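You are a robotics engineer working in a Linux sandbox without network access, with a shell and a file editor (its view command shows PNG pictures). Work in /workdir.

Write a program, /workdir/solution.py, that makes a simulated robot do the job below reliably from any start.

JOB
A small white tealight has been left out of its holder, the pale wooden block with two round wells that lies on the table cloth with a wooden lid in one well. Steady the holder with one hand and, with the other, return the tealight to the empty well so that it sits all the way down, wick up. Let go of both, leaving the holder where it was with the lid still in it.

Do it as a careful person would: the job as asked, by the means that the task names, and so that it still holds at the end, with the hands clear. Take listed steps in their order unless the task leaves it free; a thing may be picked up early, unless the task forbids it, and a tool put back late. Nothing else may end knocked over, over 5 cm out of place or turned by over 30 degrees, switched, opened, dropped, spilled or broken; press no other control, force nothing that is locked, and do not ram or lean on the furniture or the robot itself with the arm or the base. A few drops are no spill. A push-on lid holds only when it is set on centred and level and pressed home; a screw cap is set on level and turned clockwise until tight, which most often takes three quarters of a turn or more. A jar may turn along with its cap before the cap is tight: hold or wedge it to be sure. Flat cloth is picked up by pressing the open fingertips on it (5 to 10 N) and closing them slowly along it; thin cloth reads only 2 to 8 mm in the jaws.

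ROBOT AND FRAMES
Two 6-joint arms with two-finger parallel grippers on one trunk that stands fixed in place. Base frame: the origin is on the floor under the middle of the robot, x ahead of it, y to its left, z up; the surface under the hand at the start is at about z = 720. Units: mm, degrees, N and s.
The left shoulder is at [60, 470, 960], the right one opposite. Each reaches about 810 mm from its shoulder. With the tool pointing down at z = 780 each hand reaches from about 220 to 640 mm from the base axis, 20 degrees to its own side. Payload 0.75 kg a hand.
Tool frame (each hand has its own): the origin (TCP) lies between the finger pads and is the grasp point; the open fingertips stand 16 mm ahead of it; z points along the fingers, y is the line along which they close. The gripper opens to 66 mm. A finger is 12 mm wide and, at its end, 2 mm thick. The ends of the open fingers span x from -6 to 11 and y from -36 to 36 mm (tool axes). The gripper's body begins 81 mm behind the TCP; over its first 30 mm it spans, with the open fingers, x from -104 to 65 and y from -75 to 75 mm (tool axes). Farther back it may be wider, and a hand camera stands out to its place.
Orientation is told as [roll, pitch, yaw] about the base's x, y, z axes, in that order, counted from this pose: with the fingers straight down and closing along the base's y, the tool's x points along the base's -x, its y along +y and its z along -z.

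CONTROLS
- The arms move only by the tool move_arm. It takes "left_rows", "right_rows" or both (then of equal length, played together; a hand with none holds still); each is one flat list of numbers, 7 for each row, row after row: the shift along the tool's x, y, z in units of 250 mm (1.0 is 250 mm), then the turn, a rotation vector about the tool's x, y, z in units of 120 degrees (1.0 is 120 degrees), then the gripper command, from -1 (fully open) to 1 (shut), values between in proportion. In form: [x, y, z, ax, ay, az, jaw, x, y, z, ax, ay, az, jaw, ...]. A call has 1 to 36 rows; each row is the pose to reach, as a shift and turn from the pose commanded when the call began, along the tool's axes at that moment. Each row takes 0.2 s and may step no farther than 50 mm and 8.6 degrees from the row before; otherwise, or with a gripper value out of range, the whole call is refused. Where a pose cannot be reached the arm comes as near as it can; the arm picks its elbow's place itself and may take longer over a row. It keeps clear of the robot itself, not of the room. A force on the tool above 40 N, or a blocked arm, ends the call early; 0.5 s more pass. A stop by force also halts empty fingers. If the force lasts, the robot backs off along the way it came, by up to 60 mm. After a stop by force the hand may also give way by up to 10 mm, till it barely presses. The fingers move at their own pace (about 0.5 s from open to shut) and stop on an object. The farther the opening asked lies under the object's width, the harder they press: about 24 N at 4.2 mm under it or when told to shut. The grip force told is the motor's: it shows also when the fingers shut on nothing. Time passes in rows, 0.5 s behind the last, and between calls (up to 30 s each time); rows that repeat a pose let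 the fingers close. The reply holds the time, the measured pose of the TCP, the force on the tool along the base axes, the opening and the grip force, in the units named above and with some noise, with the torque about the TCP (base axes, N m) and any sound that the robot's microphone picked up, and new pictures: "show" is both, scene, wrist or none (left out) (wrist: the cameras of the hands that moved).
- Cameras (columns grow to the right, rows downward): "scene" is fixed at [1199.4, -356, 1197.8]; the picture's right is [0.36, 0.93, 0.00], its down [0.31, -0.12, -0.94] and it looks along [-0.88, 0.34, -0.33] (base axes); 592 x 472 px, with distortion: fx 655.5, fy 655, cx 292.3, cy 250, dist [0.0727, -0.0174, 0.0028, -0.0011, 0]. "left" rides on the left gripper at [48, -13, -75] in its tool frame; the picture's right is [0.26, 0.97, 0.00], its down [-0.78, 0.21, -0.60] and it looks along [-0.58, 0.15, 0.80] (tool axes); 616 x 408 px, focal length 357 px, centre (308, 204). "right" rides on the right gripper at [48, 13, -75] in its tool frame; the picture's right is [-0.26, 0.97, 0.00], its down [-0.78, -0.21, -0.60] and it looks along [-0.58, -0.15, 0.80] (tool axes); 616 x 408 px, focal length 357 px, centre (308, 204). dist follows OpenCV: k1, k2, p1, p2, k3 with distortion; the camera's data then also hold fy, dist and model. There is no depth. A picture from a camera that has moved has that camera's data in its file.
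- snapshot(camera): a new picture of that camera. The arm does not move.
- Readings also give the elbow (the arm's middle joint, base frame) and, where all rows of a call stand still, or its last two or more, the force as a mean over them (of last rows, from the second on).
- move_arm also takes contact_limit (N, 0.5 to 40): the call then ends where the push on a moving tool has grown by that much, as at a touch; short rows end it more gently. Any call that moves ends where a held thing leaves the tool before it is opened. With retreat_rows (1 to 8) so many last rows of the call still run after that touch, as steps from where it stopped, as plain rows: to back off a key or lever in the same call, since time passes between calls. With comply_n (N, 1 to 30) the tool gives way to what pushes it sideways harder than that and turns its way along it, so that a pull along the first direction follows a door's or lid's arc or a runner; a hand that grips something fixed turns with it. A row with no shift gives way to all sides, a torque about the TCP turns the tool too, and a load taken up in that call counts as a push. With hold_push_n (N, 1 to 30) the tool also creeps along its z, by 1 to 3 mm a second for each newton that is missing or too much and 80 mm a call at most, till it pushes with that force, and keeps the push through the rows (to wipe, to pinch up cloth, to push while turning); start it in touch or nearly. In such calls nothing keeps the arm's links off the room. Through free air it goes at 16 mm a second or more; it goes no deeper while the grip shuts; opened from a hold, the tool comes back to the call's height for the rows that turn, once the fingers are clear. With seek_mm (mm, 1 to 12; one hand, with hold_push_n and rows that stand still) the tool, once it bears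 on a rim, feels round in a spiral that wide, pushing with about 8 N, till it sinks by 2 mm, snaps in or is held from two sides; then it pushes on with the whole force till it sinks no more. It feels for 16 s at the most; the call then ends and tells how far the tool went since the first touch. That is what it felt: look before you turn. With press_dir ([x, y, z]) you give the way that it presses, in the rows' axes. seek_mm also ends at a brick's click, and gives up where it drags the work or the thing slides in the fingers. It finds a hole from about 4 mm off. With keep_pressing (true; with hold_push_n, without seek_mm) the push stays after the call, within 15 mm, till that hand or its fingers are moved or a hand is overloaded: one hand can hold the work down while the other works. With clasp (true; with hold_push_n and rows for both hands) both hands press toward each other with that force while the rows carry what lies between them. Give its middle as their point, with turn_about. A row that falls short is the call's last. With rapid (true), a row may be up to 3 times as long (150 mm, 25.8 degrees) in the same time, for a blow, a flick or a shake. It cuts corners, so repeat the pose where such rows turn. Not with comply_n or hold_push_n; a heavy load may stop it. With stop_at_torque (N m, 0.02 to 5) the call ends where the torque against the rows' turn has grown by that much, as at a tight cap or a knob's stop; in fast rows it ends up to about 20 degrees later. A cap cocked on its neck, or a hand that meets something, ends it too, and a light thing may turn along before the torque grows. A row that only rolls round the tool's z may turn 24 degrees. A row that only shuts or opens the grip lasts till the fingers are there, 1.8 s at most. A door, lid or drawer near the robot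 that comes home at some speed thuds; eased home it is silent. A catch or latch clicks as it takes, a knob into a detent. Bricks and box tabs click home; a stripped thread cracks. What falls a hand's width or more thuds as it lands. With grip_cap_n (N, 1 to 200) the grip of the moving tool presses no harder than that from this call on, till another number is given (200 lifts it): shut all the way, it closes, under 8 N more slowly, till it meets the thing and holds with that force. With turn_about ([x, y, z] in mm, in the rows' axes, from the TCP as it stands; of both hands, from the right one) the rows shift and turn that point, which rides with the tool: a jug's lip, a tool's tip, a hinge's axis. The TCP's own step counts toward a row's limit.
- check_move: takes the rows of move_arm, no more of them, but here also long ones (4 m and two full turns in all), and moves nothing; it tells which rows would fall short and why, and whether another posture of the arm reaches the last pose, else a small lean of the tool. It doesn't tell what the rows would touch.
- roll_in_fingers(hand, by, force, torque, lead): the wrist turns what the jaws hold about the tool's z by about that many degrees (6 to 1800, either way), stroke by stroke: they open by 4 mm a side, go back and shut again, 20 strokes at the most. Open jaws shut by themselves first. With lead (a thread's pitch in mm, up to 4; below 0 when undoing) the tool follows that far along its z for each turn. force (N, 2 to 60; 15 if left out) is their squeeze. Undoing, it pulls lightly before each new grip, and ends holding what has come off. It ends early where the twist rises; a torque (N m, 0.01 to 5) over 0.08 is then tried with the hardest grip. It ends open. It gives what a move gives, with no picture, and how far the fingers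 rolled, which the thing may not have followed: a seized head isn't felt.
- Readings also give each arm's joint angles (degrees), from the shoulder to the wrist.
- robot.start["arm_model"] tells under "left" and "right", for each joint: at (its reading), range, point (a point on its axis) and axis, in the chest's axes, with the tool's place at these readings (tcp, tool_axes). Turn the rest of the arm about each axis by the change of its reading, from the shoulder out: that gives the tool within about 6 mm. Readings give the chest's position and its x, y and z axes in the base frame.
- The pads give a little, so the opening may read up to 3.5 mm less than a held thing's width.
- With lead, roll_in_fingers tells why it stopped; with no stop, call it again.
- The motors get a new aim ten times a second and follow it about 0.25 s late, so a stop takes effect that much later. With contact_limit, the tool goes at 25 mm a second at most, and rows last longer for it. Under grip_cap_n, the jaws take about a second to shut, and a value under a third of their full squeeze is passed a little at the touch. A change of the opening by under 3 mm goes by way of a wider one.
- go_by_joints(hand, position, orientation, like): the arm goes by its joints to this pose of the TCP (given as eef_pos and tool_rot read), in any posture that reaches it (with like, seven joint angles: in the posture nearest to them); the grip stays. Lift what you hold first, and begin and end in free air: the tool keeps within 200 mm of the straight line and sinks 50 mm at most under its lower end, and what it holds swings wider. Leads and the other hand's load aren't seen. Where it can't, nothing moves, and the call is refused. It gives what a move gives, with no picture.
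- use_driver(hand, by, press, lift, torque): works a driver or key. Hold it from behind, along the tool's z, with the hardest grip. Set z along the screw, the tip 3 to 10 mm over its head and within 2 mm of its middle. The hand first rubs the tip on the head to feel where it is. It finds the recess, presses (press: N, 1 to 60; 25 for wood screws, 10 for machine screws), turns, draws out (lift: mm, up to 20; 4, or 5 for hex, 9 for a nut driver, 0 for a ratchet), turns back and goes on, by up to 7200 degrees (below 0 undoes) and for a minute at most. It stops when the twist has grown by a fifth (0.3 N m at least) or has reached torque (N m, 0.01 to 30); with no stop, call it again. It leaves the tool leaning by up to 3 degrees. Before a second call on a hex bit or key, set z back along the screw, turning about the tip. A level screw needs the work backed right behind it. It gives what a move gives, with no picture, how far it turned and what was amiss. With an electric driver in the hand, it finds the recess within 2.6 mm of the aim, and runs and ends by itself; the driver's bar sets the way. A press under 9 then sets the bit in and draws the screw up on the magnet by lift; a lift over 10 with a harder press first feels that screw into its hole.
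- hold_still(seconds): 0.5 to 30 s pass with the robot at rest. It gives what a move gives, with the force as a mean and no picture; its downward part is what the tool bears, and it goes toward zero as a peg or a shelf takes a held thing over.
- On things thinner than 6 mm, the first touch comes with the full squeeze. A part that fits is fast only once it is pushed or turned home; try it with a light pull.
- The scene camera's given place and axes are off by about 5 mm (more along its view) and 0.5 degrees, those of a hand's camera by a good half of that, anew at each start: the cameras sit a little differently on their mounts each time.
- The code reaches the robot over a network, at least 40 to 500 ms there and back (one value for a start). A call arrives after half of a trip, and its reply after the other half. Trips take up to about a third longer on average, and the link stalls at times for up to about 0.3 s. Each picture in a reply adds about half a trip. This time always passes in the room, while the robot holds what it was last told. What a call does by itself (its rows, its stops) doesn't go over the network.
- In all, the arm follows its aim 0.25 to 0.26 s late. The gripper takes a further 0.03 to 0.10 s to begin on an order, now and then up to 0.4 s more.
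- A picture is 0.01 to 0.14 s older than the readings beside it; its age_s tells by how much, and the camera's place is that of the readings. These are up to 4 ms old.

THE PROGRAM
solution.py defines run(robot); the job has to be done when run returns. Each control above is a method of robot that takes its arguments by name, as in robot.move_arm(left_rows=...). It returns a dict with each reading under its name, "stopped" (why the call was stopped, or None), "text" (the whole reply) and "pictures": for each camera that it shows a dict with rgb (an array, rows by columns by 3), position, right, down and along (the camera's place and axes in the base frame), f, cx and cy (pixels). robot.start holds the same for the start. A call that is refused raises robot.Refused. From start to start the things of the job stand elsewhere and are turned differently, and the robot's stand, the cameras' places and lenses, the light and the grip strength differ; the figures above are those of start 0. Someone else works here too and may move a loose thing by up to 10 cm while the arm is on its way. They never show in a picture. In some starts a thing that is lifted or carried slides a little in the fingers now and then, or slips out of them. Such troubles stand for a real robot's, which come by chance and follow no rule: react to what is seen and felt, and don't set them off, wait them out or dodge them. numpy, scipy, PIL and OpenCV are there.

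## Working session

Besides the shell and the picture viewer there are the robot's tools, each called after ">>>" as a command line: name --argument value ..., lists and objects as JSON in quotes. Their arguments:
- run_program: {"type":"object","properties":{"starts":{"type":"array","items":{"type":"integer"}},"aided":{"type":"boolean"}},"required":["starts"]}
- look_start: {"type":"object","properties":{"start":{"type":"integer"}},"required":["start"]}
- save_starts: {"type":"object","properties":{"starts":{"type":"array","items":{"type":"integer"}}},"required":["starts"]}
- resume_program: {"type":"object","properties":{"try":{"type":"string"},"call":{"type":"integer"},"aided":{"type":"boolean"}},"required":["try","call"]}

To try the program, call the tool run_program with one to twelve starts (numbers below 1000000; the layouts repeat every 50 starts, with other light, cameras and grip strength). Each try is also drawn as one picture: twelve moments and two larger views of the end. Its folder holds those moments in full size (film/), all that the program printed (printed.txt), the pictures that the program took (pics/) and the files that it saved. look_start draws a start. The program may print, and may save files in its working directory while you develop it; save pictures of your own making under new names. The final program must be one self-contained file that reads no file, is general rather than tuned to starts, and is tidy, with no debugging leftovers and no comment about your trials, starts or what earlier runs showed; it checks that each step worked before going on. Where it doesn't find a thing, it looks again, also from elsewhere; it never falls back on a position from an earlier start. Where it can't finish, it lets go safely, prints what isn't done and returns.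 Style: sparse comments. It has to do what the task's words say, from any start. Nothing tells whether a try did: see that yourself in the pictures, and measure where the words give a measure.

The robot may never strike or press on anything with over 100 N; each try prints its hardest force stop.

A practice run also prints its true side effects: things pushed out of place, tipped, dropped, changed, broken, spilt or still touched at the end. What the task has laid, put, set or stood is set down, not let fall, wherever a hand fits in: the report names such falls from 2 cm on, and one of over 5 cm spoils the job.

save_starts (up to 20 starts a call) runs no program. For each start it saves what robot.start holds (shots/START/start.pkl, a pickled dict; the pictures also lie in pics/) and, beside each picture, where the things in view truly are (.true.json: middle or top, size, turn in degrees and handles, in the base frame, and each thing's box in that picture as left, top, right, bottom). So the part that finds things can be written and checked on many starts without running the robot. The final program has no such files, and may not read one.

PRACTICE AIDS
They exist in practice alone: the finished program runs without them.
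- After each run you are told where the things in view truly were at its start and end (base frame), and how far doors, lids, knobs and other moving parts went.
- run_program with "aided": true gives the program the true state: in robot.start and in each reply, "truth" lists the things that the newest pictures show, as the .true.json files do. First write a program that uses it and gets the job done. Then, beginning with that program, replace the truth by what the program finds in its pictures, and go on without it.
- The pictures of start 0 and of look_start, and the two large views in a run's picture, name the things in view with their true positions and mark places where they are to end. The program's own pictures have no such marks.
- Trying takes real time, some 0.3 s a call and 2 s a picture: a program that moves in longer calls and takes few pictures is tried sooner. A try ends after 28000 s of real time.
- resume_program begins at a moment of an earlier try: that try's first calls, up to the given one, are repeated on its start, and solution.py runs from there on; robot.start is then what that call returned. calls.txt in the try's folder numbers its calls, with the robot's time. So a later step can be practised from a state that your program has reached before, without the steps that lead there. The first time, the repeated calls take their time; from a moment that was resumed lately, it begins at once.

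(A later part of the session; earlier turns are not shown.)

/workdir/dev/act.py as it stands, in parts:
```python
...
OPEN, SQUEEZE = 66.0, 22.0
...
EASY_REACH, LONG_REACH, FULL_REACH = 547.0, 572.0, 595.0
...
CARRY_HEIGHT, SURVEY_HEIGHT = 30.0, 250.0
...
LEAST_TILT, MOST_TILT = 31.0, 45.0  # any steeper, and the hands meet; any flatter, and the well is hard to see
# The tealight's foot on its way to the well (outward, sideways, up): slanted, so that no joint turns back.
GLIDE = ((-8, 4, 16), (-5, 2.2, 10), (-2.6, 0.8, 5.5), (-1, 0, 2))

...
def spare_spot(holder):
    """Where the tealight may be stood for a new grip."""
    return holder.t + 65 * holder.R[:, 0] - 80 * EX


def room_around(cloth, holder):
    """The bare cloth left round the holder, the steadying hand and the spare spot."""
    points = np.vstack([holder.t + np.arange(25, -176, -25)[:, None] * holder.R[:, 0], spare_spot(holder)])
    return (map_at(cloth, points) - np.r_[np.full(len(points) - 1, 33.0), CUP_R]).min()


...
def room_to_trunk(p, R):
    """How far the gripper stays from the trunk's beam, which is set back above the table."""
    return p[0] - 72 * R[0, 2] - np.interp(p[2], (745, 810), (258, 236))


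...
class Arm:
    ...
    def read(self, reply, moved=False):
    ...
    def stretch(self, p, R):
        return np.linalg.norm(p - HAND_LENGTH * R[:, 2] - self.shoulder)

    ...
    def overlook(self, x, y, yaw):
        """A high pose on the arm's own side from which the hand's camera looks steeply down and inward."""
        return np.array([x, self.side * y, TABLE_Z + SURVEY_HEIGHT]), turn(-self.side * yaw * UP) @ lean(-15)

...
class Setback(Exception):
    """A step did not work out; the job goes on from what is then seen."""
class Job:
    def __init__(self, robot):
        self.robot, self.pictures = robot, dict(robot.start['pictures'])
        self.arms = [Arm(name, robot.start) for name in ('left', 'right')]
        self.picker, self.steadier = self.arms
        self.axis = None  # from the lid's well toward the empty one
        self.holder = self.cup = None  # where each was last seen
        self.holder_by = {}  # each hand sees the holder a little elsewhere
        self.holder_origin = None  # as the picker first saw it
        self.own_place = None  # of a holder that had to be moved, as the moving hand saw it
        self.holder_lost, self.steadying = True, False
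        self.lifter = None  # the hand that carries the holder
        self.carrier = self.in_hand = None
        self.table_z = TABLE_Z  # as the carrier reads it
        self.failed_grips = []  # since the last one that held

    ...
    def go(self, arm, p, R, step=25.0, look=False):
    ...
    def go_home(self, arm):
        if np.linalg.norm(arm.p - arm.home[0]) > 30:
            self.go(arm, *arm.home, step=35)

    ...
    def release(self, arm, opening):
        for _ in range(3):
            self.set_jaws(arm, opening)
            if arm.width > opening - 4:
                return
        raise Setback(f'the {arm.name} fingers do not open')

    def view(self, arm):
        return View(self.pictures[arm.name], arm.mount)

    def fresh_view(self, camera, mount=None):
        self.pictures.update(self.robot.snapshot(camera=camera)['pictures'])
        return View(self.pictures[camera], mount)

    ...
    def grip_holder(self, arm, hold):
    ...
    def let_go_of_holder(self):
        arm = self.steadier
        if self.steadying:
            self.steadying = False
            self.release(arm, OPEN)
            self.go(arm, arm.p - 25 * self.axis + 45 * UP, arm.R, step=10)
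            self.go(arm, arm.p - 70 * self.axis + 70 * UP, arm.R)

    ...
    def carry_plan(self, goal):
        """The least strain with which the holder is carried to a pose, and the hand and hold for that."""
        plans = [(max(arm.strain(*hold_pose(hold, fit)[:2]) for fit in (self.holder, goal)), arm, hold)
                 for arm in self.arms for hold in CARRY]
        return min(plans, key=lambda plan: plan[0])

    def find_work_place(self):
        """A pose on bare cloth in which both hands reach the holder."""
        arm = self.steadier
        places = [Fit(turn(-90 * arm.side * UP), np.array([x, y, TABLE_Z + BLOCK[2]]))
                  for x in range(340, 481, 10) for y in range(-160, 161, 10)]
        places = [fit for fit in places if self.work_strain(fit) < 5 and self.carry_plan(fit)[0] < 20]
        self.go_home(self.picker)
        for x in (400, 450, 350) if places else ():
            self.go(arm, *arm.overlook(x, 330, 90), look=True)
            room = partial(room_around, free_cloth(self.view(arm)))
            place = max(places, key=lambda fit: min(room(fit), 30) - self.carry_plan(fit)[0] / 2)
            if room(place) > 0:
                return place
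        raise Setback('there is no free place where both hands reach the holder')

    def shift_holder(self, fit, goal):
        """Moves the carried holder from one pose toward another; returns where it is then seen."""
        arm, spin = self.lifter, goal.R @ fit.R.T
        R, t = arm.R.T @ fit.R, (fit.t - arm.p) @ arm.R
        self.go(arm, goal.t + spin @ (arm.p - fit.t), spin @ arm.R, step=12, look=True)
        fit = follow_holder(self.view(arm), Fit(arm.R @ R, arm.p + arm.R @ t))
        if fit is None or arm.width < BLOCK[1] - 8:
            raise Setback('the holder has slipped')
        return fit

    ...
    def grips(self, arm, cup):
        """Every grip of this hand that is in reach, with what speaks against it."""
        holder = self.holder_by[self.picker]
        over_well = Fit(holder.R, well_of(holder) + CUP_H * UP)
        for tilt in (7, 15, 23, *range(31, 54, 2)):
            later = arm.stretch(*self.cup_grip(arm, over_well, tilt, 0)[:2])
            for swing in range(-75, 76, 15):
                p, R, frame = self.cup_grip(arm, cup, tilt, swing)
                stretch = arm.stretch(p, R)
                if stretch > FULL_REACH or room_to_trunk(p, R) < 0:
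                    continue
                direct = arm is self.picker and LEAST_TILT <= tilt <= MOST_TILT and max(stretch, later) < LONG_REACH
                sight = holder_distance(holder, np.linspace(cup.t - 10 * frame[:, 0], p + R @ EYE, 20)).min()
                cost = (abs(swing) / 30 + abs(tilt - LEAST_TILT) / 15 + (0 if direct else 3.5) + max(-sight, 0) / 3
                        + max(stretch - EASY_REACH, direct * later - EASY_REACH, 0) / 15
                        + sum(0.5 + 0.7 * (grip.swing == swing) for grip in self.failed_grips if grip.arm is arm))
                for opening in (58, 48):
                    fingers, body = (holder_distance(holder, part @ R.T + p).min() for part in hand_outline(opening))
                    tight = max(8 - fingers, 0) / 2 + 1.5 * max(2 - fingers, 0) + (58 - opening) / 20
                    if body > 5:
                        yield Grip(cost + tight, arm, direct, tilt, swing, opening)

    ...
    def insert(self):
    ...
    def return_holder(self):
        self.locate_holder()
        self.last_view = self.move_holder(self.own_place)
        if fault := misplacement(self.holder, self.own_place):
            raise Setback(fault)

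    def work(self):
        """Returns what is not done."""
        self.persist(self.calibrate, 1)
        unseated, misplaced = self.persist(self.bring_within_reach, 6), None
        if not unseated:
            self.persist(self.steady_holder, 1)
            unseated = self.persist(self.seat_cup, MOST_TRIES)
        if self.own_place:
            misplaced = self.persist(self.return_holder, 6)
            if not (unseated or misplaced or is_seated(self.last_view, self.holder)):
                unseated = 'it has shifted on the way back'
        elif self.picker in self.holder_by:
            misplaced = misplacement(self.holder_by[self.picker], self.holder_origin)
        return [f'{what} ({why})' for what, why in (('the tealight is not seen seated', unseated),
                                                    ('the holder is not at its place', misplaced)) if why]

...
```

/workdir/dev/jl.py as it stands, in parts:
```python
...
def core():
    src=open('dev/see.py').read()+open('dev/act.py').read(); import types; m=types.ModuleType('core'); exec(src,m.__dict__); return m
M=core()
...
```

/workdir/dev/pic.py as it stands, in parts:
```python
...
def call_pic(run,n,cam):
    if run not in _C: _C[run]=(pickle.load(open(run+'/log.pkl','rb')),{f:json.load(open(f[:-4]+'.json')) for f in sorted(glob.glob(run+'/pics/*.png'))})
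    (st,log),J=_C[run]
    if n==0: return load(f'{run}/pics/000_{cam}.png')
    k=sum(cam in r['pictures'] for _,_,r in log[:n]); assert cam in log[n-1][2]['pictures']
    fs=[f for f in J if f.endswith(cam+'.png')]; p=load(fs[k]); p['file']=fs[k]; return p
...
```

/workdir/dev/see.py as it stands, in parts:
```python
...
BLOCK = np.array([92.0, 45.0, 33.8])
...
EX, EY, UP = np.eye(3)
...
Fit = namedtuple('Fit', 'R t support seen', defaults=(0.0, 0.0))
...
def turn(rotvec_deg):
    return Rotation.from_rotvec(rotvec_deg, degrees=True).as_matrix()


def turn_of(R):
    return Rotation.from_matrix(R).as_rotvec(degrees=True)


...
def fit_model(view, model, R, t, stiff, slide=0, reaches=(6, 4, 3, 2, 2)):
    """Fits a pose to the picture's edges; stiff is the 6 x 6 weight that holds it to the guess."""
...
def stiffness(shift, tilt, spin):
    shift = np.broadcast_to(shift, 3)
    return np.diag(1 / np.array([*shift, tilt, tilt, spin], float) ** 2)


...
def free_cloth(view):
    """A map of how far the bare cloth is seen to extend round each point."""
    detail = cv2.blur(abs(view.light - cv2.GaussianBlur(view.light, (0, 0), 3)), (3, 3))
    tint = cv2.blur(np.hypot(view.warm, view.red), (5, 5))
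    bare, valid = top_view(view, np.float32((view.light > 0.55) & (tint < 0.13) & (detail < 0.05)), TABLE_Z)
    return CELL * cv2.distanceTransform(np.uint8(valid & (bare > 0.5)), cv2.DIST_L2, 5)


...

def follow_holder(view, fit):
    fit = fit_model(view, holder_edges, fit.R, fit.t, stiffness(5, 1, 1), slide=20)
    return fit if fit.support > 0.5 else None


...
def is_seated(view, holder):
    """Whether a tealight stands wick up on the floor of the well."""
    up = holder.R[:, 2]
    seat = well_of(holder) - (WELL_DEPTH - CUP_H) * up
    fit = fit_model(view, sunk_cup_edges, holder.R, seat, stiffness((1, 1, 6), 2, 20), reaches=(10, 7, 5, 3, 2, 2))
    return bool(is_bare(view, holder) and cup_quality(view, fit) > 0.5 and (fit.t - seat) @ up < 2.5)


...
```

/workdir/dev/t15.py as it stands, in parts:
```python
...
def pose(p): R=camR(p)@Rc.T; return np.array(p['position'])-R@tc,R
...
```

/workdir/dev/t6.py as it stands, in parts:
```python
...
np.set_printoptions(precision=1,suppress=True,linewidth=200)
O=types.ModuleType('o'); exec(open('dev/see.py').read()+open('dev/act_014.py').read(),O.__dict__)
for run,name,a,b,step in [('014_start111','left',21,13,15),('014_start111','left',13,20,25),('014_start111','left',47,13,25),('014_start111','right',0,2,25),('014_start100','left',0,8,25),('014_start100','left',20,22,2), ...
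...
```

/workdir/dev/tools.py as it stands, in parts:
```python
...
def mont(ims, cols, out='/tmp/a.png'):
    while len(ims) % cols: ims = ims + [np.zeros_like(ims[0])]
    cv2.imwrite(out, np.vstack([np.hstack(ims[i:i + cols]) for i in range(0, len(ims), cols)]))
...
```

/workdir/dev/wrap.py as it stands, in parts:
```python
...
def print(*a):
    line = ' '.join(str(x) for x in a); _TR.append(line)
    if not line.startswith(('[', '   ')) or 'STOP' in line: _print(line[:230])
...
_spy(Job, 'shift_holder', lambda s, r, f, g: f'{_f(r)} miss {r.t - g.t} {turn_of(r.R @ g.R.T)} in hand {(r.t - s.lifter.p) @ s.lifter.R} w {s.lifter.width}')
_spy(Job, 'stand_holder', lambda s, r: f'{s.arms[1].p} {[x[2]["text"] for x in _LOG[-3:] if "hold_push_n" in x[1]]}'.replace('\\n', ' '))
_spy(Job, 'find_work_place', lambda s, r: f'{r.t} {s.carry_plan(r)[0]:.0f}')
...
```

View /tmp/a.png

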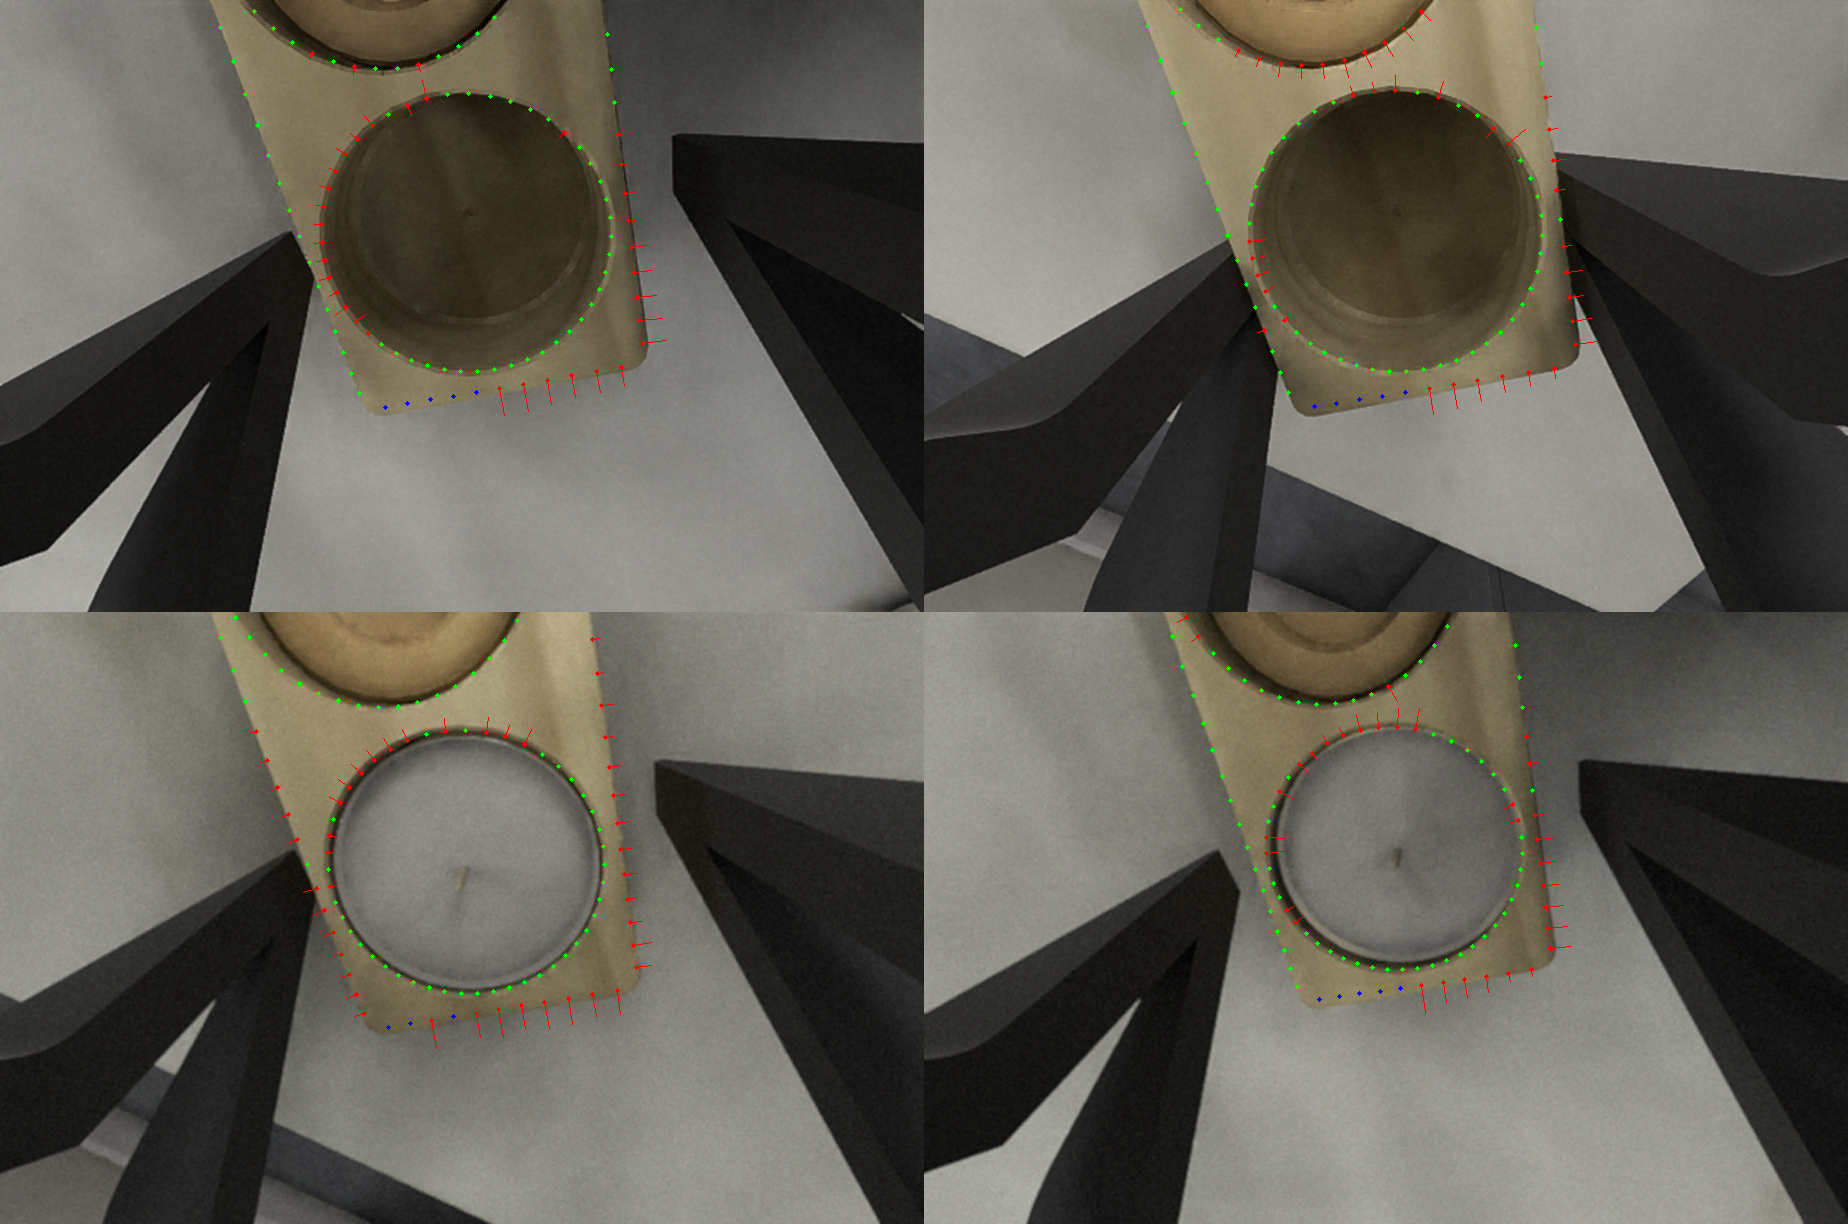

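```bash
cd /workdir && python3 - <<'E'
def sub(path, pairs):
    s=open(path).read()
    for a,b in pairs:
        assert s.count(a)==1,(s.count(a),a)
        s=s.replace(a,b)
    open(path,'w').write(s)
sub('dev/see.py',[
('''def follow_holder(view, fit):
    fit = fit_model(view, holder_edges, fit.R, fit.t, stiffness(5, 1, 1), slide=20)
    return fit if fit.support > 0.5 else None
''','''def follow_holder(view, guess):
    for lower in (0, 4, -4, 8):
        fit = fit_model(view, holder_edges, guess.R, guess.t - lower * UP, stiffness(5, 1, 1), slide=20)
        if fit.support > 0.45:
            return fit
    return None
''')])
s=open('dev/act.py').read()
a=s.index("        for x in (400, 450, 350) if places else ():"); b=s.index("    # The tealight\n")
s=s[:a]+'''        for x in (400, 450, 350):
            self.go(arm, *arm.overlook(x, 330, 90), look=True)
            room = partial(room_around, free_cloth(self.view(arm)))
            if free := [fit for fit in places if room(fit) > 0]:
                return max(free, key=lambda fit: min(room(fit), 30) - self.carry_plan(fit)[0] / 2)
        raise Setback('there is no free place where both hands reach the holder')

    def stand_holder(self):
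        """Lowers the carried holder till the hand sinks no more, and lets go."""
        arm, self.lifter, stalls = self.lifter, None, 0
        try:
            for _ in range(20):
                if stalls == 2 or arm.width < BLOCK[1] - 8:
                    break
                goal = arm.p - 5 * UP
                self.go(arm, goal, arm.R, step=2.5)
                stalls = stalls + 1 if arm.p[2] > goal[2] + 2.7 else 0
        finally:
            self.release(arm, OPEN)

    def move_holder(self, goal):
        """Carries the holder low over the cloth to a pose."""
        _, arm, hold = self.carry_plan(goal)
        self.let_go_of_holder()
        for other in self.arms:
            if other is not arm:
                self.go_home(other)
        start = self.grip_holder(arm, hold)
        own = self.own_place = self.own_place or start
        goal = Fit(own.R @ turn(turn_of(own.R.T @ goal.R) * UP), np.r_[goal.t[:2], own.t[2]])
        R, t = arm.R.T @ start.R, (start.t - arm.p) @ arm.R
        self.lifter = arm
        for share, height in (*((k / 3, CARRY_HEIGHT) for k in range(4)), (1, 10)):
            axes = turn(share * turn_of(goal.R @ start.R.T)) @ start.R @ R.T
            self.go(arm, start.t + share * (goal.t - start.t) + height * UP - axes @ t, axes, step=12)
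            if arm.width < BLOCK[1] - 8:
                raise Setback('the holder has slipped out')
        self.stand_holder()
        self.parting_view = self.fresh_view(arm.name, arm.mount)
        fit = follow_holder(self.parting_view, Fit(arm.R @ R, arm.p + arm.R @ t))
        self.go(arm, arm.p + goal.R @ hold.back, arm.R, step=10)
        self.go_home(arm)
        if fit is None:
            raise Setback('the holder cannot be made out where it was put')
        self.holder, self.axis, self.holder_by, self.holder_lost = fit, fit.R[:, 0], {}, False

'''+s[b:]
open('dev/act.py','w').write(s)
sub('dev/act.py',[
("        self.last_view = self.move_holder(self.own_place)","        self.move_holder(self.own_place)"),
("is_seated(self.last_view, self.holder)","is_seated(self.parting_view, self.holder)"),
("""        self.lifter = None  # the hand that carries the holder
""","""        self.lifter = None  # the hand that carries the holder
        self.parting_view = None  # of the holder, as that hand let go
"""),
("""                stretch = arm.stretch(p, R)
                if stretch > FULL_REACH or room_to_trunk(p, R) < 0:""","""                stretch, room = arm.stretch(p, R), room_to_trunk(p, R)
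                if stretch > FULL_REACH or room < 0:"""),
("""                        + max(stretch - EASY_REACH, direct * later - EASY_REACH, 0) / 15
""","""                        + max(stretch - EASY_REACH, direct * later - EASY_REACH, 0) / 15 + max(15 - room, 0) / 8
"""),
])
w=open('dev/wrap.py').read().split('\n')
w=[l for l in w if 'shift_holder' not in l and "'stand_holder'" not in l]
open('dev/wrap.py','w').write('\n'.join(w))
E
python3 - <<'E'
import sys,os; os.chdir('/workdir'); sys.path.insert(0,'dev')
from pic import *
ims=[]
for run in ('runs/030_start37','runs/030_start87','runs/030_start737'):
    V=view(run,3,'right'); c=M.free_cloth(V)
    ims.append(cv2.resize(np.ascontiguousarray(call_pic(run,3,'right')['rgb'][...,::-1]),(600,400)))
    im=cv2.applyColorMap(np.uint8(np.clip(c*3,0,255)),cv2.COLORMAP_VIRIDIS); im[c==0]=0
    f=M.Fit(M.turn(90*M.UP),np.array([410,-145,753.8])); print(M.room_around(c,f))
    for P in [f.t+k*f.R[:,0] for k in range(25,-176,-25)]+[M.spare_spot(f),np.array([279,-115]),np.array([516,-262]),np.array([371,59])]:
        cv2.circle(im,(int((P[1]+450)/1.5),int((P[0]-140)/1.5)),3,(0,0,255),-1)
    ims.append(cv2.resize(im,(600,400)))
mont(ims,2)
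E
```

```text
32.21923828125
28.927040100097656
29.881816864013672
```

View /tmp/a.png

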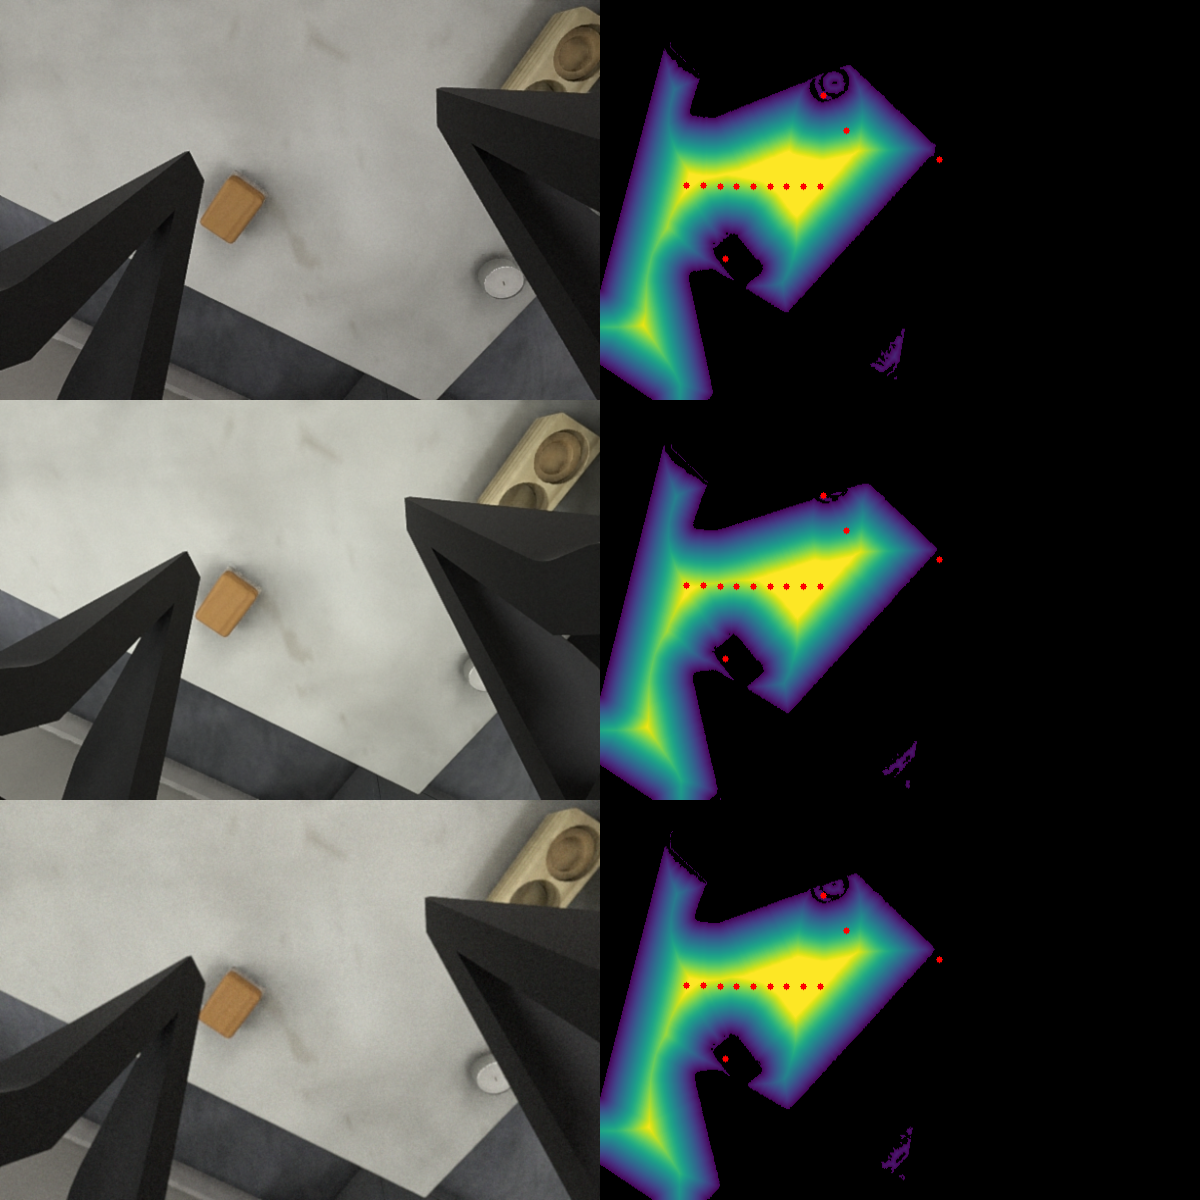

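```bash
cd /workdir && cat dev/see.py dev/act.py dev/wrap.py > solution.py && python3 -c "import solution"
```

```text
(no output)
```

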